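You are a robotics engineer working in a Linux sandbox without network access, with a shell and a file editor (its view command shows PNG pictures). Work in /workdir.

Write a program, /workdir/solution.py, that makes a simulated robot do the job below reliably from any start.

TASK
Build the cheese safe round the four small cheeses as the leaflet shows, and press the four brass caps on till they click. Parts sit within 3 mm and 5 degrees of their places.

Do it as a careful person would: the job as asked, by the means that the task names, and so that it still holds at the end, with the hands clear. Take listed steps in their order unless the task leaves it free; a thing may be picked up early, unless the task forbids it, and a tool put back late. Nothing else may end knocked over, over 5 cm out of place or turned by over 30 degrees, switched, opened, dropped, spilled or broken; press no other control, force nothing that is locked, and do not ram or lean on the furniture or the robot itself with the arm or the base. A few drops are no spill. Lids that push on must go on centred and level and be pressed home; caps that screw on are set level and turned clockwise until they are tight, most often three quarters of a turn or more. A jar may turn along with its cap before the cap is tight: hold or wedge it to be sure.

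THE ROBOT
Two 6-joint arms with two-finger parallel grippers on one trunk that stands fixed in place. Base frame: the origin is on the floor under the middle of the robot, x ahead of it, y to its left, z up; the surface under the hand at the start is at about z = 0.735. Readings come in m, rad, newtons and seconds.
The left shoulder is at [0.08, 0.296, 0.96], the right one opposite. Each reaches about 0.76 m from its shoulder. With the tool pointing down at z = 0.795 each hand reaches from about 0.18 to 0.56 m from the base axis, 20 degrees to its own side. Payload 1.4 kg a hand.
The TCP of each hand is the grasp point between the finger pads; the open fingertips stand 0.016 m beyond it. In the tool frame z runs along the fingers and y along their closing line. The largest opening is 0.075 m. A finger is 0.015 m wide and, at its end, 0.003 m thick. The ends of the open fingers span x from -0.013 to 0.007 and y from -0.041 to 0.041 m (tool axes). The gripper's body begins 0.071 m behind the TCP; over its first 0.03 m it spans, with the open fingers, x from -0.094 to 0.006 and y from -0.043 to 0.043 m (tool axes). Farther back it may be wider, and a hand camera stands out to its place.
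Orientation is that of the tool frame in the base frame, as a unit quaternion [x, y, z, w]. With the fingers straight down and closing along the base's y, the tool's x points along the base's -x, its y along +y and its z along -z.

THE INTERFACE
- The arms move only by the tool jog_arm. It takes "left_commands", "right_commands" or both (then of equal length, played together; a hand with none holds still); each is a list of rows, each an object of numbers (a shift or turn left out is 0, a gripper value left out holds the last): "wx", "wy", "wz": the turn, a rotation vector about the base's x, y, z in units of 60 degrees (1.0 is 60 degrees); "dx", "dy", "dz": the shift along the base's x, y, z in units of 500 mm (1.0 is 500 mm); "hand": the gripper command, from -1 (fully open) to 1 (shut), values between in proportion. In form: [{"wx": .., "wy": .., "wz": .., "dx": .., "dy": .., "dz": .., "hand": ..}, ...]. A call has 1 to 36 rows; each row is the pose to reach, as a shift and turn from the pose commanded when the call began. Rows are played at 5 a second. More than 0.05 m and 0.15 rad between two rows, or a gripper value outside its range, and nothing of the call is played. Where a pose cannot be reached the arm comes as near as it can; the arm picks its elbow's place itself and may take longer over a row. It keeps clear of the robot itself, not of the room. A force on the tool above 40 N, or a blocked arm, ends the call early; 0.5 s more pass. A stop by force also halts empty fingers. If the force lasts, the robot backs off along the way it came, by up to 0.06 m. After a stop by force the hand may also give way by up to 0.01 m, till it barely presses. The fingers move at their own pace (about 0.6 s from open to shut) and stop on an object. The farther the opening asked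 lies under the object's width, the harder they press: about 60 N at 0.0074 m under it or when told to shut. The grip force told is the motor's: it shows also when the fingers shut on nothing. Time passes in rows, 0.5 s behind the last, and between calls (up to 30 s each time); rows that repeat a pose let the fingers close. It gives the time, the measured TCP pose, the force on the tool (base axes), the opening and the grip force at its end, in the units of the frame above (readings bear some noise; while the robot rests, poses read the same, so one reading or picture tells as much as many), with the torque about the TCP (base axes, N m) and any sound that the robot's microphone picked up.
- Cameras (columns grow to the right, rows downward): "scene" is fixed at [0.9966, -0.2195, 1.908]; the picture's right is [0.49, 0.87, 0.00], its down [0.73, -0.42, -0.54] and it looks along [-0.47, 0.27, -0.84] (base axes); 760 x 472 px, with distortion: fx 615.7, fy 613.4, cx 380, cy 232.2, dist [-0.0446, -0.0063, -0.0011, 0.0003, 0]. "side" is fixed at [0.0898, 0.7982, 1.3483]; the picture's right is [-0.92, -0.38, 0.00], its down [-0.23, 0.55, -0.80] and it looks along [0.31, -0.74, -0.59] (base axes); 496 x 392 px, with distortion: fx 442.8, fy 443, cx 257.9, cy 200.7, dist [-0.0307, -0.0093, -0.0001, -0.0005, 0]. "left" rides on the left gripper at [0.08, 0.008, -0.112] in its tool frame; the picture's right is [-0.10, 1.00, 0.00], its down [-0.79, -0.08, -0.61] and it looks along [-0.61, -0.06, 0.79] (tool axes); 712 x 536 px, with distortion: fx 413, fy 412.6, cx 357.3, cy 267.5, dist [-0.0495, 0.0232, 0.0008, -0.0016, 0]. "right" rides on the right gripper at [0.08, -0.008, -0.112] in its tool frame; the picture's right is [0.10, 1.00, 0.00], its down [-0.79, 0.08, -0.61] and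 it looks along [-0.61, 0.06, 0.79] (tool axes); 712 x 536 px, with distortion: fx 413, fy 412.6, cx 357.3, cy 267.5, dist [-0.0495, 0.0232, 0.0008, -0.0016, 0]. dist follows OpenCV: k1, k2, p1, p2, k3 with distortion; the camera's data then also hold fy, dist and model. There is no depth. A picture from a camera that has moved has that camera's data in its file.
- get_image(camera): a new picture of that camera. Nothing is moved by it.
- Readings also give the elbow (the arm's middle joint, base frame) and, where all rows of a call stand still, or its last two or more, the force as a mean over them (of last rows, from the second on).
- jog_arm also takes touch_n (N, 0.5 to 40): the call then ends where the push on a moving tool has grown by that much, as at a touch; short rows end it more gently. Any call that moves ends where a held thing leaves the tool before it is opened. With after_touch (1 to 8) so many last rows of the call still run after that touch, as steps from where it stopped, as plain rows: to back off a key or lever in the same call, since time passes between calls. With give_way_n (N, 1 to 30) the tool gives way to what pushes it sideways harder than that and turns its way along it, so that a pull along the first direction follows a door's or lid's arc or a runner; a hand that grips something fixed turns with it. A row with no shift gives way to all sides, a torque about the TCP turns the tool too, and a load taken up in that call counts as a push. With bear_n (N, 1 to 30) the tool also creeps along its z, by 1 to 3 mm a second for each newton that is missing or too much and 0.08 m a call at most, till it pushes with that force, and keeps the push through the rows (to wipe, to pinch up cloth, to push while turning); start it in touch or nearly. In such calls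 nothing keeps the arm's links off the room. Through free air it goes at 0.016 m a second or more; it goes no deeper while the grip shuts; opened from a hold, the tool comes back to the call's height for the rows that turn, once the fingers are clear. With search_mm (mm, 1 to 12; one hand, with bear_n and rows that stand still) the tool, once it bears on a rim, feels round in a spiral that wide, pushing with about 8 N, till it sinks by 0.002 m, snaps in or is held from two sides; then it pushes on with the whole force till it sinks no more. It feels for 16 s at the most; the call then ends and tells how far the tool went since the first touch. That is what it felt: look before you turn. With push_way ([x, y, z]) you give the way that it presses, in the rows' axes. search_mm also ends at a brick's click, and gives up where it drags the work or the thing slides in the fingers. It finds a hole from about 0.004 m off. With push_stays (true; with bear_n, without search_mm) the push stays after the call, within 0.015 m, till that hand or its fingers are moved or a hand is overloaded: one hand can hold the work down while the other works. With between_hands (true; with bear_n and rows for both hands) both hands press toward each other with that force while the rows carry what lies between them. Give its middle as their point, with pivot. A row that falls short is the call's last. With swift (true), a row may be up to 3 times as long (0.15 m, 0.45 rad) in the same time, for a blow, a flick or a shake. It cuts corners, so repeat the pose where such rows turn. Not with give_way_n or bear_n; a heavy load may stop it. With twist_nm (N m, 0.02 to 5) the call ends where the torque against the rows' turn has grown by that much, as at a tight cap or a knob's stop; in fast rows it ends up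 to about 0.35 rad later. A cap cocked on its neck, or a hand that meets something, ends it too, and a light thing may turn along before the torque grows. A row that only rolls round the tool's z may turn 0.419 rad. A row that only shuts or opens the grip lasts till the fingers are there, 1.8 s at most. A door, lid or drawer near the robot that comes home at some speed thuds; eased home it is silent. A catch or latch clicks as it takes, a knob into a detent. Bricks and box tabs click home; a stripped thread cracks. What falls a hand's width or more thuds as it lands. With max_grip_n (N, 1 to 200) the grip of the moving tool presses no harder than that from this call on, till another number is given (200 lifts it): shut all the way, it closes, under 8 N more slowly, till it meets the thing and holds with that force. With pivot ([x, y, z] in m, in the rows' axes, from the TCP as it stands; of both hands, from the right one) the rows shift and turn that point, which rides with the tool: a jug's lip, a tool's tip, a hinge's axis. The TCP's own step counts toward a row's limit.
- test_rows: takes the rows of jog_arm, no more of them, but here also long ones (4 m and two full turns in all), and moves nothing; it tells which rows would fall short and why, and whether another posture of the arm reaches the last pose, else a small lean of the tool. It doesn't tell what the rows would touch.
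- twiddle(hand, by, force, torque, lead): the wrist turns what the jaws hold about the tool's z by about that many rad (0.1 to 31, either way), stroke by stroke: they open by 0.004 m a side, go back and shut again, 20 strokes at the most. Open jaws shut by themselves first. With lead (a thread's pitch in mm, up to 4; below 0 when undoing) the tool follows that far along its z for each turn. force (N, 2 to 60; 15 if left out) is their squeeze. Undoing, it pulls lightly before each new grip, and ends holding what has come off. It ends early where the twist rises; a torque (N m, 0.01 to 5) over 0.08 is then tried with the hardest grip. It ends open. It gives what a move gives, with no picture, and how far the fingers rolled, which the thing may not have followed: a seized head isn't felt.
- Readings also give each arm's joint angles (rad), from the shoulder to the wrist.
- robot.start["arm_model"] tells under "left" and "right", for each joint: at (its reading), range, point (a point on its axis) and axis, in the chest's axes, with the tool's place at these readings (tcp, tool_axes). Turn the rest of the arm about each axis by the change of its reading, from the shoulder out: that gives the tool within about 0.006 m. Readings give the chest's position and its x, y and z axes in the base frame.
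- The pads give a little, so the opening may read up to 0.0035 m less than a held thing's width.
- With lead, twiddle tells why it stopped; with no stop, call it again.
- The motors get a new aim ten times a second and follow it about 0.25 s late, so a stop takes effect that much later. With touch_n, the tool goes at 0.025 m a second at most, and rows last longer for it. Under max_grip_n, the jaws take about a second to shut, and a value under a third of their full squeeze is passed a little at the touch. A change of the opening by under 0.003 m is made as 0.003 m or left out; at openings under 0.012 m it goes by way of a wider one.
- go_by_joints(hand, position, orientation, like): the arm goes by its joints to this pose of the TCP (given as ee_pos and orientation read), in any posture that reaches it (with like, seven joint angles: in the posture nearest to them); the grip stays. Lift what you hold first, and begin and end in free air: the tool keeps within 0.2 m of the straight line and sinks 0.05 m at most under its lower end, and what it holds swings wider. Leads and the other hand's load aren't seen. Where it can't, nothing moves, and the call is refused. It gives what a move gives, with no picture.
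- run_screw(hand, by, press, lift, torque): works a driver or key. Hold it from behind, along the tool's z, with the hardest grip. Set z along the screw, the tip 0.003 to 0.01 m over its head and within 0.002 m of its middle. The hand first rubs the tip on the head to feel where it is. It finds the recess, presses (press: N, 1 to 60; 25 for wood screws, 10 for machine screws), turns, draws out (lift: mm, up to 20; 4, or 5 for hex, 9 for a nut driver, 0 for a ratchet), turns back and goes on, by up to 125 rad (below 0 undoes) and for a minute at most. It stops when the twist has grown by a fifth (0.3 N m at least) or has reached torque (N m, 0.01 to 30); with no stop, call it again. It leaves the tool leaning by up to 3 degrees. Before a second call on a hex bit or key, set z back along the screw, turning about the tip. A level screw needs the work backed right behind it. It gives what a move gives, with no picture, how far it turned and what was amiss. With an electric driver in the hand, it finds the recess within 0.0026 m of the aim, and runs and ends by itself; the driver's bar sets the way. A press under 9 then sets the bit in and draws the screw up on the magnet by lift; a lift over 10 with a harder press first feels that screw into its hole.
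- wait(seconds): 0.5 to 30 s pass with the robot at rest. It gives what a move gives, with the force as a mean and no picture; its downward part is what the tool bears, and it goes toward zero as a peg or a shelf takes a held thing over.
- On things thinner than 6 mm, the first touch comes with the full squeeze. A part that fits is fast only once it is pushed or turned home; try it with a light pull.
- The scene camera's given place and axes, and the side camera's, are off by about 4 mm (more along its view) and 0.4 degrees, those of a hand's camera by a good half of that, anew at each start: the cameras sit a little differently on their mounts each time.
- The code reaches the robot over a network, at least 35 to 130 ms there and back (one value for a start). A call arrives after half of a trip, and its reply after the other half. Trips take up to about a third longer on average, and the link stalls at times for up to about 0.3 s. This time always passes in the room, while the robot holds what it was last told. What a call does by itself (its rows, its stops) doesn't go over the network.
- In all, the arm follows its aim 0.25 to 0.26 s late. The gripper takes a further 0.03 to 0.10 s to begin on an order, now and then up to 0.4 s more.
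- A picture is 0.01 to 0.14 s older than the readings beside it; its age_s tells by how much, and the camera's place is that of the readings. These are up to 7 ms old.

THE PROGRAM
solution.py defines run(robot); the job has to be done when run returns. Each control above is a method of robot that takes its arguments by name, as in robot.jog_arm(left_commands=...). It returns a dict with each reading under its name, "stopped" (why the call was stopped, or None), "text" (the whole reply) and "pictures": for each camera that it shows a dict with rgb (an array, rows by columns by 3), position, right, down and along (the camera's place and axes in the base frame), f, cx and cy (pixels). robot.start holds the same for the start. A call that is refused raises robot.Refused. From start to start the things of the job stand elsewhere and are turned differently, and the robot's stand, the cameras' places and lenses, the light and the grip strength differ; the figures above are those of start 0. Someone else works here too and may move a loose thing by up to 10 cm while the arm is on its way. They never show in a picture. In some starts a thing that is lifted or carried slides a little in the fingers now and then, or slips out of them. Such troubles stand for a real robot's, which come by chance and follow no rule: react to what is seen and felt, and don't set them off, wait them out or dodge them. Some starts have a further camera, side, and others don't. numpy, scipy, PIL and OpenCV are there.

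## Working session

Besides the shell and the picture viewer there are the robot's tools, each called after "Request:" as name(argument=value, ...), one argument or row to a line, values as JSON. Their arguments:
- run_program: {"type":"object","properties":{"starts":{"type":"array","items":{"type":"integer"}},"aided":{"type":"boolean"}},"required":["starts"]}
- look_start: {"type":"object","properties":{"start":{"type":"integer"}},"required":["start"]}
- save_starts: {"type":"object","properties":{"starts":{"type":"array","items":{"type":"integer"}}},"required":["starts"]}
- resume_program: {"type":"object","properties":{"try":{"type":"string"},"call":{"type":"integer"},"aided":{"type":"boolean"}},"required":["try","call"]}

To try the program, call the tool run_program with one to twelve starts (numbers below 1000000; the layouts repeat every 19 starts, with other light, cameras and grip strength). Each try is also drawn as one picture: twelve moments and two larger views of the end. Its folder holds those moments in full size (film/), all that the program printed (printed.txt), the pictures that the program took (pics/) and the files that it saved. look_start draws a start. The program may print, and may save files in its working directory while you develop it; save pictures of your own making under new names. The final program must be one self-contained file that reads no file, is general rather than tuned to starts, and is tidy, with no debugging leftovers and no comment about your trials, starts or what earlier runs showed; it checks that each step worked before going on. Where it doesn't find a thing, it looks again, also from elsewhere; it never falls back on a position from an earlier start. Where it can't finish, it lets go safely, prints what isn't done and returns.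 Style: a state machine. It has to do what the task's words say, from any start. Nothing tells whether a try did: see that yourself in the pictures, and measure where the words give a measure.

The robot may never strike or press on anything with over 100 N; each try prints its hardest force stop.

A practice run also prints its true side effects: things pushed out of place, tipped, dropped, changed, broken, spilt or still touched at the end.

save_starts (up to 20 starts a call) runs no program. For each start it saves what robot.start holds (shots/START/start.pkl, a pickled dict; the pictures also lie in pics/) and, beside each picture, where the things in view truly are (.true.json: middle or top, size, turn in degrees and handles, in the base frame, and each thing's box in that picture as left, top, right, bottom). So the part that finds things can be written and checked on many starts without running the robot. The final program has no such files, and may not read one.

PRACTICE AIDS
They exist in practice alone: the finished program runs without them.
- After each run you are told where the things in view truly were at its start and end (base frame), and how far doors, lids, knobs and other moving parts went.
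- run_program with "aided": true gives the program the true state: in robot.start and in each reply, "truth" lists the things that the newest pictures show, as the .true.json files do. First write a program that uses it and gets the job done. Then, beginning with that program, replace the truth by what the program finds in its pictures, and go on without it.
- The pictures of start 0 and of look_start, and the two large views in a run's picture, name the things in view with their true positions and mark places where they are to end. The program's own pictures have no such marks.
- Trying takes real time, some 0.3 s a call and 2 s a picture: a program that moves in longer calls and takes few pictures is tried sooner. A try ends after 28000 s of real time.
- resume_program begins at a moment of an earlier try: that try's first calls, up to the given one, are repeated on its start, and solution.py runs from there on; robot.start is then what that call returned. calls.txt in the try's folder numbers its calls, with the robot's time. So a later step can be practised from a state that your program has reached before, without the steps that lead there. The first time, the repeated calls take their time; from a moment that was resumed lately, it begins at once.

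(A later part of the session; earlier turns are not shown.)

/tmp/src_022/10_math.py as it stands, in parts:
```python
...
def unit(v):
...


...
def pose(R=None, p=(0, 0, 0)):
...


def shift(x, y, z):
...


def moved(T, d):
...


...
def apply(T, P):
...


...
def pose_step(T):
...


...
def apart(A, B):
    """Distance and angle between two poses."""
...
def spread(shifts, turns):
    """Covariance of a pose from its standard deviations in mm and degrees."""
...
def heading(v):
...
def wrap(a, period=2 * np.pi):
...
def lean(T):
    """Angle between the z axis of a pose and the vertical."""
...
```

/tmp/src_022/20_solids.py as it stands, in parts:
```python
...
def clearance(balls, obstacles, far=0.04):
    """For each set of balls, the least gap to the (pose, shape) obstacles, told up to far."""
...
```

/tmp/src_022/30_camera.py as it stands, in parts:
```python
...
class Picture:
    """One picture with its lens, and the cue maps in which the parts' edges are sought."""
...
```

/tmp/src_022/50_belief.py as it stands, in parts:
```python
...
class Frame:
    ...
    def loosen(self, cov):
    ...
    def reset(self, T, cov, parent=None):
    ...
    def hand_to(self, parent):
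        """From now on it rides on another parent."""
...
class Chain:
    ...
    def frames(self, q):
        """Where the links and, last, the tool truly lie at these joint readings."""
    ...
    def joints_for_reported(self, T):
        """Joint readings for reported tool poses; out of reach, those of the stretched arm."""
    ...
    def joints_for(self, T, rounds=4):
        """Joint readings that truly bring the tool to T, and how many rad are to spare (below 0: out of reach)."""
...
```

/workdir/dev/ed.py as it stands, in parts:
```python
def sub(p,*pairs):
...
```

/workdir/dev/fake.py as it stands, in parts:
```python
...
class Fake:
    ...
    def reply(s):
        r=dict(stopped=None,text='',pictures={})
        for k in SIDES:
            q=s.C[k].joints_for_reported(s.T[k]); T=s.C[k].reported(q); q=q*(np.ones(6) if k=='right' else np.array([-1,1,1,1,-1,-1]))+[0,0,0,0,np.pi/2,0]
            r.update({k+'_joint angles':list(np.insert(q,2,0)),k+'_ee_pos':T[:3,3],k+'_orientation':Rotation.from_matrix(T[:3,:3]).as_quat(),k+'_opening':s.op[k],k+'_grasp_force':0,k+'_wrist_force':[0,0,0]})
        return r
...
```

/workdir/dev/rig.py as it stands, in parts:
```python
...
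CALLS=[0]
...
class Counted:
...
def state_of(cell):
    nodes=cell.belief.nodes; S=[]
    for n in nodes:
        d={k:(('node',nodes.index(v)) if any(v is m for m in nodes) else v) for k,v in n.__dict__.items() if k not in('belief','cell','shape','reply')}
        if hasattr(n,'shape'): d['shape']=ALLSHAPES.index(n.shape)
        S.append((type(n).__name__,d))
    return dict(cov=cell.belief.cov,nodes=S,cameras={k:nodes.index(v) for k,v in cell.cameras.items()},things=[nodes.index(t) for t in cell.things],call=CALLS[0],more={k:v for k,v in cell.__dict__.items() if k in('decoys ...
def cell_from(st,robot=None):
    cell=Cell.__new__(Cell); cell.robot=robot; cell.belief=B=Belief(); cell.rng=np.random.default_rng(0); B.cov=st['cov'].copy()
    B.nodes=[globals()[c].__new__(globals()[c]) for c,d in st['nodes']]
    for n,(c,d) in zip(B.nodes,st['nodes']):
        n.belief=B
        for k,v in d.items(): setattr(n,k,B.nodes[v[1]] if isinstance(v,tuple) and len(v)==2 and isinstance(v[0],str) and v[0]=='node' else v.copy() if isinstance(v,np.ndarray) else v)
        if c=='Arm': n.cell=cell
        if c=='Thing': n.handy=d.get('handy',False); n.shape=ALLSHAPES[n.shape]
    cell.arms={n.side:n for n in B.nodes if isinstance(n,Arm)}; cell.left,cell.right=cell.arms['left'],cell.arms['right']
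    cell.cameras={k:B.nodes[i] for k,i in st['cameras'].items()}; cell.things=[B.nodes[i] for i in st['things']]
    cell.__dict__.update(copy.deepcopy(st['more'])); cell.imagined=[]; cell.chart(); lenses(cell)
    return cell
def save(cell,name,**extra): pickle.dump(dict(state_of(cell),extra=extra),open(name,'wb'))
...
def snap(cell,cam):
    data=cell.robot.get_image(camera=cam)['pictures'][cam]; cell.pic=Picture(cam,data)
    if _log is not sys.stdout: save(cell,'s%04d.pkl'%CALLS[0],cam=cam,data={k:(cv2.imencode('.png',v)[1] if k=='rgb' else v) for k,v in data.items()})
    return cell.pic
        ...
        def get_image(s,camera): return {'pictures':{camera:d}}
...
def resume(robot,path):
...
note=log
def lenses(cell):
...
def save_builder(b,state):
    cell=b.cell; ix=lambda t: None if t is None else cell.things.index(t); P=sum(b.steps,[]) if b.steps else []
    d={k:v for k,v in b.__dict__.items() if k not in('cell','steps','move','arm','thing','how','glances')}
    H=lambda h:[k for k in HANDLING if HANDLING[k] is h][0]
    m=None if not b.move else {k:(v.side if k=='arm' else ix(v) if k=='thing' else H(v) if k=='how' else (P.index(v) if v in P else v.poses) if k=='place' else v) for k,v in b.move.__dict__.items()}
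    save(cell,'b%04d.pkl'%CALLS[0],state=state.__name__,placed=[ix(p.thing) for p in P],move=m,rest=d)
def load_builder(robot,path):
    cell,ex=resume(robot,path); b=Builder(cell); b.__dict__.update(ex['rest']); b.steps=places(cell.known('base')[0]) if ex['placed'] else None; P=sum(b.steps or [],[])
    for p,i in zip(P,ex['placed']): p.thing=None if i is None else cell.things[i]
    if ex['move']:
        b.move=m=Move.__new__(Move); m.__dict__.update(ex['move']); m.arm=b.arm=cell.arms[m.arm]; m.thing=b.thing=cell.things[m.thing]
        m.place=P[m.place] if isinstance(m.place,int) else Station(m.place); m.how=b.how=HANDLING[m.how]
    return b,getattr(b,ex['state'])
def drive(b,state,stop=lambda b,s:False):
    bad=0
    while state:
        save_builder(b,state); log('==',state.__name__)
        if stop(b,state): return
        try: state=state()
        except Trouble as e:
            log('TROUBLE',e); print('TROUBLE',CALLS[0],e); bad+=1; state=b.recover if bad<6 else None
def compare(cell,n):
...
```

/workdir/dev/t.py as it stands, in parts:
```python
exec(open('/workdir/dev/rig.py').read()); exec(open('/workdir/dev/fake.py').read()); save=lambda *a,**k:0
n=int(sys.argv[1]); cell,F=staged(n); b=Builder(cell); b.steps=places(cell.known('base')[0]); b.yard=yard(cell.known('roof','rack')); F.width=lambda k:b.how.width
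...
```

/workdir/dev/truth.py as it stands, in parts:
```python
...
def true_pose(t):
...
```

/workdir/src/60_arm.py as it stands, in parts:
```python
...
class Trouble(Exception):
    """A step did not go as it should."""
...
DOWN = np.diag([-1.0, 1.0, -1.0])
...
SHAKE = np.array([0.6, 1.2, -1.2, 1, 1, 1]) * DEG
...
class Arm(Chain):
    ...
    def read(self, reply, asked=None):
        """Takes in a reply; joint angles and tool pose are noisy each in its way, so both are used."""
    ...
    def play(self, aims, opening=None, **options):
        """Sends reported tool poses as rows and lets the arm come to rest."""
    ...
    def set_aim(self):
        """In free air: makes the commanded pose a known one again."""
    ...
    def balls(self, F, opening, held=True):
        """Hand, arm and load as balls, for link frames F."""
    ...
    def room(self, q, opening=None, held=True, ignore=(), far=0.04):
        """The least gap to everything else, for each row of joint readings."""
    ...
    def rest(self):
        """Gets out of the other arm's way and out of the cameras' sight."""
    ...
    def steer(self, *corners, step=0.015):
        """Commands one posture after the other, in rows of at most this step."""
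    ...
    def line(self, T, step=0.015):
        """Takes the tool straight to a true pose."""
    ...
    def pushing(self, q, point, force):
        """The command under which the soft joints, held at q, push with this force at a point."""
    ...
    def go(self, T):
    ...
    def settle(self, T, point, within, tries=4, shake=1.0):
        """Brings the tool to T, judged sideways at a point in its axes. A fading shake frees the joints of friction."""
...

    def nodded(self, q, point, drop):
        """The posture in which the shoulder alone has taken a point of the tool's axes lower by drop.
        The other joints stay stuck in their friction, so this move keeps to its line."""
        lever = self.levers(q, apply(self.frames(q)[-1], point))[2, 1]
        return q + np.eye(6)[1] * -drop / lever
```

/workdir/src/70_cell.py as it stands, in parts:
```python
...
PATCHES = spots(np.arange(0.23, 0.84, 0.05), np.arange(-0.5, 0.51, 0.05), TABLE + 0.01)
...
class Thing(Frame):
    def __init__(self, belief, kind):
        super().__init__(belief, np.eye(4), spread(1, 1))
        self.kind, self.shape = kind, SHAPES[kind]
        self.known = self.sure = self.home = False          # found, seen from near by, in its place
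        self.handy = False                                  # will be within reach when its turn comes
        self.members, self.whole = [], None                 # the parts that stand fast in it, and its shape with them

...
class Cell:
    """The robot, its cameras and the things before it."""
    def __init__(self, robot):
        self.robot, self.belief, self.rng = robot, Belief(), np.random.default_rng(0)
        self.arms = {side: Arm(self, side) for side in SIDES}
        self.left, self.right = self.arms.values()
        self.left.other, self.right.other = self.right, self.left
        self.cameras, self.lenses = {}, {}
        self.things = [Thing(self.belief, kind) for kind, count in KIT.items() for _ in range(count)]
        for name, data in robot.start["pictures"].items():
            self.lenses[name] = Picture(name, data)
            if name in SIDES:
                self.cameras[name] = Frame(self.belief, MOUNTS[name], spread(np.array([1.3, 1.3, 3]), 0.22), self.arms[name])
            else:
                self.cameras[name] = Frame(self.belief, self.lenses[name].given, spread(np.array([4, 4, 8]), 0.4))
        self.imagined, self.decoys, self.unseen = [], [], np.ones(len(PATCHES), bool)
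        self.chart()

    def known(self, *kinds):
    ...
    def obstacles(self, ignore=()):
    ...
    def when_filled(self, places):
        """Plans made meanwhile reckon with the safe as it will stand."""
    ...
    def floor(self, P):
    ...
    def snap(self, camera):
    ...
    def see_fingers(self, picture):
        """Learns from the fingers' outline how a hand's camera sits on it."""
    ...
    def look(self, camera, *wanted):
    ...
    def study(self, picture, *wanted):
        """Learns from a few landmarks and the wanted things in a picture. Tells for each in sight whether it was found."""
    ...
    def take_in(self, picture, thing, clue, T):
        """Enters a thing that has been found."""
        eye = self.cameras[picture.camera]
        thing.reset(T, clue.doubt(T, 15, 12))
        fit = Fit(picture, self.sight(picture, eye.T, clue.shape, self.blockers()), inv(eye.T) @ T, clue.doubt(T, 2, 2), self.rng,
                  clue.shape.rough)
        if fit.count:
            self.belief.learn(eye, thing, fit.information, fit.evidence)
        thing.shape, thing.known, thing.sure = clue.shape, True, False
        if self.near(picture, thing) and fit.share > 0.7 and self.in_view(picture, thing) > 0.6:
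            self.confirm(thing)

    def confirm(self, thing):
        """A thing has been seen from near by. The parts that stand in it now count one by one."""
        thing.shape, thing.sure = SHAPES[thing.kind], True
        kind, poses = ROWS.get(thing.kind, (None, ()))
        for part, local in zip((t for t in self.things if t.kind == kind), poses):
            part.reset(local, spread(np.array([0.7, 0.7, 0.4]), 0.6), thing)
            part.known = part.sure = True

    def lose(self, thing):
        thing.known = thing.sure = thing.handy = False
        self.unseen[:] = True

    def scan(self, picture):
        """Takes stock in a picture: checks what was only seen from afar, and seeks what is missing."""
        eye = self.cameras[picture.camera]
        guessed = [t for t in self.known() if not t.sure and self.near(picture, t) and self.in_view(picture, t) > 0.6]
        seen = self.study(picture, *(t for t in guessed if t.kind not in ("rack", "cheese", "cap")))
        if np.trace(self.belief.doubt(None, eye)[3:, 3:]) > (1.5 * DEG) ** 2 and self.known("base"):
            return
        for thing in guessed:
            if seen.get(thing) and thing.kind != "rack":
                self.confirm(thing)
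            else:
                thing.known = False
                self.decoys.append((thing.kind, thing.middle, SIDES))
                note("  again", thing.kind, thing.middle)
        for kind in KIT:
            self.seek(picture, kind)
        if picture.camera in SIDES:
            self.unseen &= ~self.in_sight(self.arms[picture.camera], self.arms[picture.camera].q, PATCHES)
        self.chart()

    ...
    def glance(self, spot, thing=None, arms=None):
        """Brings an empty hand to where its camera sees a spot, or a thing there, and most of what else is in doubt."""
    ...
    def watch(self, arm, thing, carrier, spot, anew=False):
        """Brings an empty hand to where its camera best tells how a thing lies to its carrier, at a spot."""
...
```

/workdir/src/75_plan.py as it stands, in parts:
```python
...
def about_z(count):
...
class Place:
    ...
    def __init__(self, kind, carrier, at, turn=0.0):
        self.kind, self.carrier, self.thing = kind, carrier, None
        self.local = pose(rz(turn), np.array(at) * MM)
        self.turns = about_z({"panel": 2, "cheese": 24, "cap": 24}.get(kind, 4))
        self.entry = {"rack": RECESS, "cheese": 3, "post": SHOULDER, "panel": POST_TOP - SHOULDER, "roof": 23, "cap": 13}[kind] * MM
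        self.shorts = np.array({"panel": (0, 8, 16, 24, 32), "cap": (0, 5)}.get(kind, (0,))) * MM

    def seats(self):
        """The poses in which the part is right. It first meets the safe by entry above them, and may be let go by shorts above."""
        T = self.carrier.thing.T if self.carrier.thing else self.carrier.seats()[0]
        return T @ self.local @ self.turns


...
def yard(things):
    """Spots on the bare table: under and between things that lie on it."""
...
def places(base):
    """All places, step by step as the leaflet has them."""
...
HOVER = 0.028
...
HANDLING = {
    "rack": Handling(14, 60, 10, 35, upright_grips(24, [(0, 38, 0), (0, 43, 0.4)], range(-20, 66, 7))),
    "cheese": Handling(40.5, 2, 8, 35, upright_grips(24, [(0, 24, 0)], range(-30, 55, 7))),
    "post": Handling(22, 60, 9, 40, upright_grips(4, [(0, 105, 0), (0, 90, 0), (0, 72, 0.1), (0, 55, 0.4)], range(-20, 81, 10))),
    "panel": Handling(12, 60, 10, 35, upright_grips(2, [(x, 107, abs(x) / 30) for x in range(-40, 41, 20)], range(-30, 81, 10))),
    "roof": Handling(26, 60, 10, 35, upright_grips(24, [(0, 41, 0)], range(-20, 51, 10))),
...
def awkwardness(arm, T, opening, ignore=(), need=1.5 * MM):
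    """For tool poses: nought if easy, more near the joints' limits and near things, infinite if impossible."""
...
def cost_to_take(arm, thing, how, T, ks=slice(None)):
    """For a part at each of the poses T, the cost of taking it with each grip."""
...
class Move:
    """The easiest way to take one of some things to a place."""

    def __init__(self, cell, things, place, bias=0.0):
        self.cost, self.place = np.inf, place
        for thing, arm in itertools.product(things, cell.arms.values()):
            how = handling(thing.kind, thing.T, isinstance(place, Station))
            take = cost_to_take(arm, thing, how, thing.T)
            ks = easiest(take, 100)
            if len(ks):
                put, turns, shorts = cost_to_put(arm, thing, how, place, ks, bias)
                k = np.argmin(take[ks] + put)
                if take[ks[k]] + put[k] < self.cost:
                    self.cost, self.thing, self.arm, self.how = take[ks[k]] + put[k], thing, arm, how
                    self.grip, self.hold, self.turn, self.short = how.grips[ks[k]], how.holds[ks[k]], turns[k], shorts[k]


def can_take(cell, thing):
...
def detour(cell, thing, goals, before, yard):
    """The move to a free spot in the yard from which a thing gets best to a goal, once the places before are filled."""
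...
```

```bash
cd /workdir; cat > src/80_build.py <<'E'


# ---------------------------------------------------------------- the job

MOST_MISHAPS, MOST_ROUNDS = 30, 5
TONGUE, PITCH = np.array([0.0635, 0, 0]), 5 * DEG


class Builder:
    """The state machine: each state is a method that does one step, checks it and returns the next state."""

    def __init__(self, cell):
        self.cell, self.steps, self.yard, self.eyes = cell, [], None, []
        self.move = self.arm = self.thing = self.how = None
        self.resume = self.overview             # the state that goes on after a mishap
        self.mishaps = self.retries = self.rounds = 0

    def run(self):
        state = self.begin
        while state:
            try:
                state = state()
            except Trouble as trouble:
                print("mishap:", trouble)
                self.mishaps, self.retries = self.mishaps + 1, self.retries + 1
                state = self.recover if self.mishaps < MOST_MISHAPS else self.give_up

    # -- finding the parts

    def begin(self):
        """Takes stock in the first pictures."""
        cell = self.cell
        for name in SIDES:
            cell.see_fingers(cell.lenses[name])
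        for name in sorted(cell.lenses, key=lambda name: (name in SIDES, name)):
            cell.scan(cell.lenses[name])
        return self.overview

    def overview(self):
        """With both arms out of the way, the fixed cameras look for what is missing; each hand's camera finds its bearings."""
        cell, self.rounds = self.cell, self.rounds + 1
        if self.rounds > MOST_ROUNDS:
            return self.give_up
        self.resume, cell.decoys, cell.unseen[:] = self.survey, [], True
        for arm in cell.arms.values():
            arm.rest()
        for name in cell.lenses:
            if name not in SIDES:
                cell.scan(cell.snap(name))
        for arm, base in itertools.product(cell.arms.values(), cell.known("base")):
            cell.glance(base.middle, base, [arm])
        return self.survey

    def survey(self):
        """The hands' cameras look closely at what is only guessed, and all over the table for what is missing."""
        cell, self.resume = self.cell, self.survey
        guessed = [t for t in cell.known() if not t.sure]
        if guessed:
            cell.check(guessed[0])
        elif len(cell.known()) < len(cell.things) and cell.unseen.any():
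            k = np.argmin(np.linalg.norm(PATCHES - cell.last_loss, axis=1) + 9 * ~cell.unseen)
            cell.unseen[k] = False
            cell.glance(PATCHES[k])
        elif self.steps:
            return self.choose
        elif len(cell.known()) < len(cell.things) and self.rounds < 2 or len(cell.known("base", "rack", "roof")) < 3:
            return self.overview
        else:
            self.steps, self.yard = places(cell.known("base")[0]), yard(cell.known("roof", "rack"))
            return self.choose
        return self.survey

    # -- choosing

    def choose(self):
        """Picks the next move of the leaflet's next step."""
        self.resume = self.choose
        for place in self.steps[-1]:
            if place.thing and not place.done:
                self.thing = place.thing
                return self.clinch
        at = next((k for k, step in enumerate(self.steps) if not all(place.done for place in step)), None)
        if at is None:
            return self.finish
        self.move = move = self.early_move(at) or self.next_move(at)
        if move is None:
            return self.overview
        self.arm, self.thing, self.how = move.arm, move.thing, move.how
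        note("move", self.thing.kind, self.arm.side, round(move.cost, 1), self.thing.T[:3, 3], self.seat()[:3, 3], type(move.place).__name__, "tilt", round(lean(self.thing.T @ move.grip @ pose(DOWN)) / DEG), round(lean(self.seat() @ move.hold @ pose(DOWN)) / DEG), move.grip[:3, 3] / MM, move.short)
        return self.reach

    def loose(self, kind):
        return [t for t in self.cell.known(kind) if not t.home]

    def early_move(self, at):
        """A part that the growing safe would put out of reach is fetched before."""
        for k in range(at + 1, len(self.steps)):
            before = sum(self.steps[:k], [])
            for thing in self.loose(self.steps[k][0].kind):
                if thing.kind in ("cheese", "cap") and not thing.handy:
                    with self.cell.when_filled(before):
                        thing.handy = can_take(self.cell, thing)
                    move = None if thing.handy else detour(self.cell, thing, self.steps[k], before, self.yard)
                    if move and np.isfinite(move.cost):
                        return move
        return None

    def next_move(self, at):
        """A part that sits askew in a place is set again first. Else the hardest open place gets the part that suits it best.
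        Where no part can go straight there, one goes by way of another place or of a spot on the table."""
        cell, step, kind, whim = self.cell, self.steps[at], self.steps[at][0].kind, 0.7 * self.retries
        free = [place for place in step if not place.thing]
        askew = [Move(cell, [t], place, whim=whim) for place in free for t in self.loose(kind)
                 if np.linalg.norm((t.T - place.seats()[0])[:2, 3]) < 0.025]
        moves = askew or [Move(cell, self.loose(kind), place, whim=whim) for place in free]
        if kind in ("post", "panel") and self.loose(kind):
            moves = [m if np.isfinite(m.cost) else Move(cell, [p.thing for p in step if p.thing], m.place) for m in moves]
        good = [m for m in moves if np.isfinite(m.cost)]
        if good:
            return max(good, key=lambda m: (m.thing.home, m.cost))
        for thing in self.loose(kind) if kind not in ("post", "panel") else ():
            move = detour(cell, thing, free, [], self.yard)
            if np.isfinite(move.cost):
                return move
        return None

    # -- taking a part

    def approach(self, grip):
        """Brings the hand, opened just enough, above a grip."""
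        arm, how = self.arm, self.how
        if how.wide < arm.opening:
            arm.grip(how.wide)
        arm.go(moved(self.thing.T @ grip, UP * (how.lift + 0.015)))
        if how.wide > arm.opening + 0.002:
            arm.grip(how.wide)

    def reach(self):
        """From above the part, makes sure that it is still where it was."""
        cell, arm, thing, before = self.cell, self.arm, self.thing, self.thing.T
        self.approach(self.move.grip)
        picture = cell.snap(arm.side)
        if thing.kind == "cap" and thing.T[2, 3] < TABLE + 0.02:
            thing.sure = False
            cell.scan(picture)
        elif cell.study(picture, thing).get(thing) is False and not thing.home:
            thing.sure = False
            cell.scan(picture)
        way, turn = apart(before @ self.move.grip, thing.T @ self.move.grip)
        note("reach", thing.known, thing.sure, round(way / MM, 1), round(turn / DEG, 1))
        if not (thing.known and thing.sure):
            return self.survey
        return self.grasp if way < 0.008 and turn < 12 * DEG else self.choose

    def close_in(self, grip):
        arm, thing = self.arm, self.thing
        arm.line(moved(thing.T @ grip, UP * 0.007))
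        self.cell.look(arm.side, thing)
        miss = arm.settle(thing.T @ grip, np.zeros(3), 1.5 * MM, 3, 0.7)
        arm.grip(0, self.how.force)
        note("grasp miss", miss / MM, "opening", round(arm.opening / MM, 1), arm.squeeze)
        if not self.holding():
            thing.loosen(thing.play(3))
            raise Trouble("missed the " + thing.kind)

    def holding(self):
        return -0.005 < self.arm.opening - self.how.width < 0.008

    def grasp(self):
        arm, thing, how, move = self.arm, self.thing, self.how, self.move
        self.close_in(move.grip)
        for place in sum(self.steps, []):
            if place.thing is thing:
                place.empty()
        move.origin = thing.T
        thing.hand_to(arm)
        arm.held, thing.shape = thing, SHAPES.get("shaded " + thing.kind, thing.shape)
        thing.local = inv(move.hold) @ move.grip @ thing.local
        thing.local[1, 3] -= apply(thing.local, move.hold[:3, 3])[1]
        thing.loosen(thing.play(1.2) + spread(0.3, 0.8))
        self.resume = self.set_down if isinstance(move.place, Station) else self.carry
        arm.line(moved(arm.T, UP * how.lift), 0.008)
        self.cell.look(arm.side, thing)
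        note("in hand", pose_step(thing.local @ move.hold) * U)
        return self.resume

    # -- putting a part

    def seat(self):
        return self.move.place.seats()[self.move.turn]

    def tool_at(self, height):
        """Where the tool is when its load is this high above the seat."""
        return moved(self.seat(), UP * height) @ inv(self.thing.local)

    def offset(self):
        return pose_step(inv(self.seat()) @ self.thing.T)

    def height(self, point=(0, 0, 0)):
        """How high a point of the part is above the seat."""
        return apply(inv(self.seat()) @ self.thing.T, point)[2]

    def sight_load(self, *cameras):
        """Looks how the part lies to its carrier. Tells whether any camera found it."""
        seen = []
        for camera in cameras:
            seen.append(self.cell.look(camera, self.thing, self.move.place.carrier.thing).get(self.thing))
            note("   offset", self.offset() * U, true_error(self))
        return any(seen)

    def let_go(self, opening):
        arm, thing = self.arm, self.thing
        arm.grip(opening, self.how.force)
        thing.hand_to(None)
        arm.held, arm.claims = None, []

    def set_down(self):
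        """Puts the load on the table, and looks how it has come to lie."""
        cell, arm, thing = self.cell, self.arm, self.thing
        T = moved(self.seat(), UP * self.move.short) @ self.move.hold
        arm.go(moved(T, UP * HOVER))
        cell.look(arm.side, thing)
        arm.line(T, 0.008)
        arm.settle(T, np.zeros(3), 3 * MM, 1, 0.7)
        self.let_go(self.how.wide)
        cell.lose(thing)
        self.resume = self.survey
        arm.line(moved(arm.T, UP * 0.05))
        cell.scan(cell.snap(arm.side))
        return self.survey

    def carry(self):
        """Brings the load above its place, and the other hand to where its camera sees both."""
        arm, thing, place = self.arm, self.thing, self.move.place
        arm.go(self.tool_at(place.entry + HOVER))
        thing.loosen(thing.play(0.5))
        self.sight_load(arm.side)
        arm.line(self.tool_at(place.entry + 0.014))
        arm.claims = [arm.joints_for(self.tool_at(h))[0] for h in (place.entry / 2, 0)]
        spot = self.seat()[:3, 3] + UP * (place.entry + 0.01)
        self.eyes = [arm.other.side] * self.cell.watch(arm.other, thing, place.carrier.thing, spot, self.retries > 0) + [arm.side]
        if not self.sight_load(*self.eyes):
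            raise Trouble("lost sight of the " + thing.kind)
        return {"rack": self.tuck, "post": self.tuck, "panel": self.slot_in}.get(thing.kind, self.lower)

    def push(self, T, point, force):
        return self.arm.pushing(self.arm.joints_for(T)[0], apply(T, point), force)

    def tuck(self):
        """A square foot into a square hole: tilted, one corner dips in, slides into the hole's corner, and the rest follows."""
        arm, thing, seat = self.arm, self.thing, self.seat()
        half, tilt, dip = {"post": (6, 10 * DEG, -0.001), "rack": (55.5, 7 * DEG, -0.007)}[thing.kind]

        def at(corner, height, back, tilt):
            low, way = np.r_[corner * half * MM, 0], unit(np.r_[corner, 0])
            T = pose(rot(np.cross(UP, way) * tilt), low - way * back + UP * (self.move.place.entry + height))
            return seat @ T @ pose(None, -low) @ inv(thing.local)

        costs = awkwardness(arm, np.array([at(c, 0, 0, tilt) for c in CORNERS]), self.how.width, [thing], -1)
        corner = CORNERS[np.argmin(costs + self.cell.rng.uniform(0, 0.3 + self.retries, 4))]
        tip, way = apply(thing.local, np.r_[corner * half * MM, 0]), seat[:3, :3] @ unit(np.r_[corner, 0])
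        arm.line(at(corner, 0.006, 0.0045, tilt))
        arm.settle(at(corner, 0.006, 0.0045, tilt), tip, 1.2 * MM, 3, 0.7)
        arm.steer(self.push(at(corner, dip, 0.0045, tilt), tip, -3 * UP), step=0.004)
        arm.jiggle(self.push(at(corner, dip, 0, tilt), tip, 3 * way - 3.5 * UP), 0.5)
        note("slide", self.offset() * U, arm.force)
        arm.steer(self.push(at(corner, min(dip, -0.003), 0, 0), tip, 1.5 * way - 5 * UP), step=0.006)
        note("right", self.offset() * U, arm.force)
        return self.press_home

    def dip(self, aim, point, within, depth):
        """Lines a point of the load up just above where it lies at the pose aim (given from the seat), and lets it sink."""
        arm, thing = self.arm, self.thing
        for _ in range(5):
            tip = apply(thing.local, point)
            start = arm.nodded(arm.joints_for(self.seat() @ aim @ inv(thing.local))[0], tip, -0.005)
            arm.settle(arm.frames(start)[-1], tip, 0.6 * within, 4, 0.7)
            self.sight_load(*self.eyes)
            tip, height = apply(thing.local, point), self.height(point) - apply(aim, point)[2]
            miss = apply(inv(self.seat()) @ arm.frames(arm.nodded(arm.q, tip, height))[-1], tip) - apply(aim, point)
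            note("miss", miss / MM, round(height / MM, 1))
            if np.linalg.norm(miss[:2]) < within:
                break
        arm.steer(arm.nodded(arm.joints_for_reported(arm.aim), tip, height + depth), step=0.003)
        note("nod", (apply(inv(self.seat()) @ thing.T, point) - apply(aim, point)) / MM, arm.force)

    def lower(self):
        within = {"cheese": 1.8, "roof": 1.5, "cap": 1.3}[self.thing.kind] * MM
        self.dip(shift(0, 0, self.move.place.entry), np.zeros(3), within, 0.007)
        return self.press_home

    def slot_in(self):
        """A panel goes in tilted: first one tongue, then the other, each a little clear of its groove's floor."""
        arm, thing, entry = self.arm, self.thing, self.move.place.entry

        def aim(low, end):
            return pose(ry(low * PITCH), end * (TONGUE - (0.0017, 0, 0)) + UP * entry) @ pose(None, -end * TONGUE)

        tools = np.array([self.seat() @ aim(low, low) @ inv(thing.local) for low in (1, -1)])
        low = (1, -1)[np.argmin(awkwardness(arm, tools, self.how.width, [thing], -1) + self.cell.rng.uniform(0, 0.3 + self.retries, 2))]
        for end in (low, -low):
            self.dip(aim(low, end), end * TONGUE, 1.1 * MM, 0.009)
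            if self.height(end * TONGUE) > entry - 0.004:
                arm.jiggle(self.push(moved(self.seat() @ aim(low, end), -0.006 * UP) @ inv(thing.local), apply(thing.local, end * TONGUE), -UP), 0.7)
                note("jiggle", self.height(end * TONGUE) / MM, arm.force)
            if self.height(end * TONGUE) > entry - 0.003:
                raise Trouble("the panel rests on a post")
        arm.jiggle(arm.joints_for(self.tool_at(entry - 0.02))[0], 0.4)
        note("level", self.offset() * U, arm.force)
        arm.line(self.tool_at(self.move.short + 0.004), 0.008)
        return self.press_home

    def press_home(self):
        arm, thing, short = self.arm, self.thing, self.move.short
        force = {"cheese": 1.5, "cap": 2, "panel": 4}.get(thing.kind, 7) * (short == 0)
        arm.jiggle(self.push(self.tool_at(short), thing.local[:3, 3], -force * UP), 0.6)
        note("press", self.offset() * U, arm.force)
        arm.steer(arm.joints_for(self.tool_at(max(short, self.height())))[0], step=0.008)
        thing.loosen(thing.play(1))
        self.sight_load(*self.eyes)
        if self.height() > short + self.move.place.proud + 0.004:
            raise Trouble("the " + thing.kind + " did not go down")
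        return self.release

    def release(self):
        self.let_go(self.how.ajar)
        self.resume = self.inspect
        self.arm.line(moved(self.arm.T, UP * 0.04))
        return self.inspect

    def inspect(self):
        """Looks, from new sides if need be, whether the part sits in its place."""
        cell, thing, place, carrier = self.cell, self.thing, self.move.place, self.move.place.carrier.thing
        high = (self.move.short + place.proud) / 2
        thing.reset(inv(carrier.T) @ moved(self.seat(), UP * high), spread(np.array([1.5, 1.5, 1.5 + high / MM]), 2), carrier)
        seen = self.sight_load(*self.eyes)
        for arm in (self.arm, self.arm.other):
            if not (seen and place.suits(self.offset())) and cell.watch(arm, thing, carrier, thing.middle, True):
                seen = self.sight_load(arm.side) or seen
        if not seen:
            cell.lose(thing)
            return self.survey
        if place.suits(self.offset()):
            place.fill(thing, self.seat())
            self.retries = 0
            return self.choose
        self.resume = self.choose
        raise Trouble("the " + thing.kind + " sits askew")

    def clinch(self):
        """Takes a cap anew from above, and presses harder and harder until it clicks."""
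        cell, thing, self.how = self.cell, self.thing, HANDLING["cap"]
        costs = {arm: cost_to_take(arm, thing, self.how, thing.T) + self.how.costs for arm in cell.arms.values()}
        costs = {arm: cost + cell.rng.uniform(0, self.retries, len(cost)) for arm, cost in costs.items()}
        self.arm = arm = min(costs, key=lambda arm: costs[arm].min())
        grip = self.how.grips[costs[arm].argmin()]
        note("clinch", arm.side, costs[arm].min(), lean(grip @ pose(DOWN)) / DEG)
        self.approach(grip)
        cell.look(arm.side, thing)
        self.close_in(grip)
        q, arm.clicked = arm.q, False
        for force in (8, 14, 20, 26, 31):
            arm.steer(arm.pushing(q, thing.T[:3, 3], -force * UP), step=0.012)
            note("clinch", force, (arm.T - arm.frames(q)[-1])[:3, 3] / MM, arm.force, arm.clicked)
            if arm.clicked:
                break
        self.move.place.done = arm.clicked
        arm.steer(arm.q, step=0.015)
        arm.grip(self.how.ajar)
        arm.line(moved(arm.T, UP * 0.04))
        thing.loosen(spread(np.array([0.5, 0.5, 3]), 1))
        self.sight_load(arm.side)
        if not arm.clicked:
            raise Trouble("the cap did not click")
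        return self.choose

    # -- mishaps and the end

    def recover(self):
        """The hand backs off. A load that it still holds is tried again; one that is gone is sought."""
        arm, thing = self.arm, self.thing
        for each in self.cell.arms.values():
            each.claims = []
            if not each.aim_known:
                each.set_aim()
        if arm is None:
            return self.resume
        over = arm.held and np.linalg.norm(self.offset()[:2]) < 0.03
        if arm.held and not self.holding():
            thing.hand_to(None)
            arm.held, self.resume = None, self.inspect if over and isinstance(self.move.place, Place) else self.survey
            if self.resume == self.survey:
                self.cell.misplace(thing, self.move.origin)
        if arm.held:
            thing.loosen(thing.play(2))
        elif arm.opening < self.how.ajar - 0.003:
            arm.grip(self.how.ajar)
        rise = self.move.place.entry + 0.02 - self.height() if over else 0.03 * (arm.room(arm.q[None], ignore=[arm.other])[0] < 0.01)
        if rise > 0:
            arm.line(moved(arm.T, UP * rise), 0.008)
        if self.retries > 1:
            arm.other.rest()
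        return self.resume

    def give_up(self):
        """Lays down what is held."""
        arm = self.arm
        with contextlib.suppress(Trouble):
            if arm and arm.held:
                self.recover()
        if arm and arm.held:
            spare = self.yard[np.argsort(-clearance(np.c_[self.yard, 0 * self.yard[:, 0]][:, None], self.cell.obstacles(), 0.3))]
            for T in (pose(None, spare[:12])[:, None] @ about_z(8)).reshape(-1, 4, 4):
                with contextlib.suppress(Trouble):
                    lowest = apply(T, arm.held.shape.balls[:, :3])[:, 2].min()
                    tool = moved(T, UP * (TABLE + 0.002 - lowest)) @ inv(arm.held.local)
                    arm.go(moved(tool, UP * HOVER))
                    arm.line(tool, 0.008)
                    self.let_go(self.how.wide)
                    break
        return self.finish

    def finish(self):
        """Takes the hands away, and tells what is not done."""
        for arm in self.cell.arms.values():
            with contextlib.suppress(Trouble):
                arm.rest()
        left = collections.Counter(place.kind for place in sum(self.steps or places(None), []) if not place.done)
        print("Not done: " + ", ".join(f"{count} x {kind}" for kind, count in left.items()) if left else "The cheese safe is built.")


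def run(robot):
    Builder(Cell(robot)).run()
E
cat > /tmp/e.py <<'E'
exec(open('/workdir/dev/ed.py').read())
sub('src/60_arm.py',('''    def nodded(self''','''    def jiggle(self, q, shake):
        """Commands a posture and shakes about it, so that the joints and a load in touch don't stick."""
        self.steer(q, *[q + a * shake * SHAKE for a in (1, -1, 1, -1, 0)], step=0.0055)

    def nodded(self'''))
sub('src/70_cell.py',
('''        self.handy = False  ''','''        self.glances = 0                                    # spent on it since it was last found
        self.handy = False  '''),
('''        self.imagined, self.decoys, self.unseen = [], [], np.ones(len(PATCHES), bool)
''','''        self.imagined, self.decoys, self.unseen = [], [], np.ones(len(PATCHES), bool)
        self.last_loss = PATCHES.mean(0)
'''),
('thing.shape, thing.known, thing.sure = clue.shape, True, False','thing.shape, thing.known, thing.sure, thing.glances = clue.shape, True, False, 0'),
('''        thing.shape, thing.sure = SHAPES[thing.kind], True
        kind, poses''','''        thing.shape, thing.sure, thing.glances = SHAPES[thing.kind], True, 0
        kind, poses'''),
('''        thing.known = thing.sure = thing.handy = False
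        self.unseen[:] = True
''','''        thing.known = thing.sure = thing.handy = False
        self.unseen[:], self.last_loss = True, thing.middle

    def misplace(self, thing, origin):
        """A part has left the hand. A post or panel may have slid back to where it stood."""
        self.lose(thing)
        if thing.kind in ("post", "panel") and np.linalg.norm((thing.T - origin)[:2, 3]) < 0.03:
            thing.reset(origin, spread(2, 2))
            thing.known = True

    def check(self, thing):
        """Looks closely at a thing that is only guessed. What no close look confirms is dropped."""
        thing.glances += 1
        self.glance(thing.middle, thing)
        if thing.known and not thing.sure and thing.glances > 3:
            self.decoys.append((thing.kind, thing.middle, ()))
            self.lose(thing)
'''),
('''                thing.known = False
                self.decoys.append((thing.kind, thing.middle, SIDES))
''','''                self.lose(thing)
                self.decoys.append((thing.kind, thing.middle, SIDES))
'''))
sub('src/75_plan.py',
('self.kind, self.carrier, self.thing = kind, carrier, None','self.kind, self.carrier, self.thing, self.done = kind, carrier, None, False'),
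('''    def seats(self):
        """The poses in which''','''    def suits(self, offset):
        """Whether a part that is off the seat by this much sits in it."""
        tilt, sideways = np.linalg.norm(offset[3:5]), np.linalg.norm(offset[:2])
        return sideways < 2.8 * MM and offset[2] < self.proud + 2.2 * MM and tilt < {"cheese": 4.5, "cap": 12}.get(self.kind, 2.2) * DEG

    def fill(self, thing, seat):
        self.thing, thing.home, self.done, base = thing, True, self.kind != "cap", self.carrier.thing
        if self.kind in ("post", "panel"):
            thing.reset(inv(base.T) @ seat, spread(0.3, 0.3), base)
            base.carry(base.members + [thing])

    def empty(self):
        self.carrier.thing.carry([t for t in self.carrier.thing.members if t is not self.thing])
        self.thing.home, self.thing, self.done = False, None, False

    def seats(self):
        """The poses in which'''),
('''        self.shorts = np.array({"panel"''','''        self.proud = 0.008 * (kind == "cap")        # how high it may stand until it is pressed on
        self.shorts = np.array({"panel"'''),
('''    def __init__(self, cell, things, place, bias=0.0):
        self.cost, self.place = np.inf, place
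''','''    def __init__(self, cell, things, place, bias=0.0, whim=0.0):
        self.cost, self.place, self.origin = np.inf, place, None
'''),
('take = cost_to_take(arm, thing, how, thing.T)\n','take = cost_to_take(arm, thing, how, thing.T) + cell.rng.uniform(0, whim, len(how.grips))\n'),
('''    """The easiest way to take one of some things to a place."""''','''    """The easiest way to take one of some things to a place; with some whim, another good one."""'''))
sub('dev/rig.py',
("""if k not in('belief','cell','shape','reply')}""","""if k not in('belief','cell','shape','reply','members','whole')}
        if hasattr(n,'members'): d['members']=[nodes.index(m) for m in n.members]"""),
("if k in('decoys','unseen')","if k in('decoys','unseen','last_loss')"),
("""    cell.arms={n.side""","""    for n in B.nodes:
        if isinstance(n,Thing): n.glances=getattr(n,'glances',0); M=[B.nodes[i] for i in getattr(n,'members',[])]; n.members=[]; n.whole=None; M and n.carry(M)
        if isinstance(n,Arm): n.clicked=False
    cell.last_loss=PATCHES.mean(0)
    cell.arms={n.side"""),
("""    data=cell.robot.get_image(camera=cam)['pictures'][cam]; cell.pic=Picture(cam,data)
    if _log is not sys.stdout: save(cell,'s%04d.pkl'%CALLS[0],cam=cam,""","""    reply=cell.robot.get_image(camera=cam); data=reply['pictures'][cam]; cell.pic=Picture(cam,data); cell.truth=reply.get('truth')
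    if _log is not sys.stdout: save(cell,'s%04d.pkl'%CALLS[0],cam=cam,truth=cell.truth,"""),
("""if k not in('cell','steps','move','arm','thing','how','glances')}""","""if k not in('cell','steps','move','arm','thing','how','glances','resume')}"""),
("placed=[ix(p.thing) for p in P],","placed=[ix(p.thing) for p in P],done=[p.done for p in P],resume=b.resume.__name__,now=(b.arm and b.arm.side,ix(b.thing),b.how and H(b.how)),"),
("if ex['placed'] else None; P=","if ex['placed'] else []; P="),
("""    if ex['move']:""","""    for p,d in zip(P,ex.get('done',[])): p.done=d
    if 'done' not in ex:
        for p in P:
            if p.thing: p.fill(p.thing,min(p.seats(),key=lambda T:apart(T,p.thing.T)[1]))
    b.resume=getattr(b,ex.get('resume','choose'))
    if ex['move']:"""),
("""    return b,getattr(b,ex['state'])""","""    if ex.get('now') and ex['now'][0]: b.arm,b.thing,b.how=cell.arms[ex['now'][0]],cell.things[ex['now'][1]],HANDLING[ex['now'][2]]
    return b,getattr(b,ex['state'])"""),
("""def drive(b,state,stop=lambda b,s:False):
    bad=0
""","""def true_error(b):
    "error of the estimated part against its carrier, in the seat's axes (aided runs)"
    tr=getattr(b.cell,'truth',None); t=b.thing; base=b.cell.known('base')[0]
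    if not tr: return ''
    B=[u for u in tr if 'base' in u['name']]; M=[u for u in tr if t.kind in u['name']]
    if not B or not M: return ''
    Bt=true_pose(B[0])[1]; Bt=min(Bt@about_z(4),key=lambda T:apart(T,base.T)[1]); E=Bt@inv(base.T)@t.T; u=min(M,key=lambda u:np.linalg.norm(u['centre']-E[:3,3]))
    d=(apply(E,(0,0,u['size'][2]/2))-u['centre'])@(Bt@inv(base.T)@b.seat())[:3,:3]/MM
    if np.linalg.norm(d)>40: return ''
    return 'ERR %.1f %.1f %.1f yaw %.1f tilt %.1f/%.1f'%(*d,wrap(heading(E[:3,0])-u['yaw']*DEG,np.pi/2)/DEG*(t.kind not in('cheese','cap')),lean(E)/DEG,u['tilt'])
def drive(b,state,stop=lambda b,s:False,most=8):
"""),
("bad+=1; state=b.recover if bad<6 else None","b.mishaps+=1; b.retries+=1; state=b.recover if b.mishaps<most else None"))
E
python3 /tmp/e.py; OMP_NUM_THREADS=1 python3 dev/t.py 0 2>&1 | cut -c1-150 | tail -24
```

```text
[236] move post left 0.2 [0.56 0.28 0.74] [0.5  0.2  0.75] Place tilt 10 10 [ 0.  0. 72.] 0.0
[264] move panel left 2.0 [0.28 0.39 0.74] [0.51 0.13 0.76] Place tilt 50 50 [  0.   0. 107.] 0.0
[304] move panel left 0.6 [0.33 0.39 0.74] [0.44 0.06 0.76] Place tilt 30 30 [  0.   0. 107.] 0.0
[346] move panel left 0.4 [0.38 0.39 0.74] [0.37 0.12 0.76] Place tilt 20 20 [  0.   0. 107.] 0.0
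[386] move panel left 0.2 [0.43 0.39 0.74] [0.43 0.2  0.76] Place tilt 20 20 [  0.   0. 107.] 0.0
[426] move roof left 0.1 [ 0.34 -0.12  0.73] [0.44 0.13 0.87] Place tilt 10 10 [ 0.  0. 41.] 0.0
[457] move cap right 2.4 [ 0.48 -0.26  0.74] [0.37 0.05 0.88] Place tilt 10 80 [-8.86  0.   10.56] 0.005
[505] TROUBLE the cap did not click
TROUBLE 505 the cap did not click
[522] TROUBLE the cap did not click
TROUBLE 522 the cap did not click
[539] TROUBLE the cap did not click
TROUBLE 539 the cap did not click
[556] TROUBLE the cap did not click
TROUBLE 556 the cap did not click
[573] TROUBLE the cap did not click
TROUBLE 573 the cap did not click
[590] TROUBLE the cap did not click
TROUBLE 590 the cap did not click
[606] TROUBLE the cap did not click
TROUBLE 606 the cap did not click
[624] TROUBLE the cap did not click
TROUBLE 624 the cap did not click
44.467076778411865 3484 [624]
```

```bash
cd /workdir; sed -i "s/r=dict(stopped=None,text='',/r=dict(stopped=None,text='click',/" dev/fake.py; cat > solution.py <<'E'
exec(open('/workdir/dev/rig.py').read())
def run(robot):
    cell=Cell(Counted(robot)); b=Builder(cell); t0=time.time()
    drive(b,b.begin)
    print(CALLS[0],round(time.time()-t0),round(time.process_time()))
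E
df -h /workdir | tail -1; du -sh runs
```

```text
/dev/vda        252G  3.9G   78G   5% /
2.2G	runs
```

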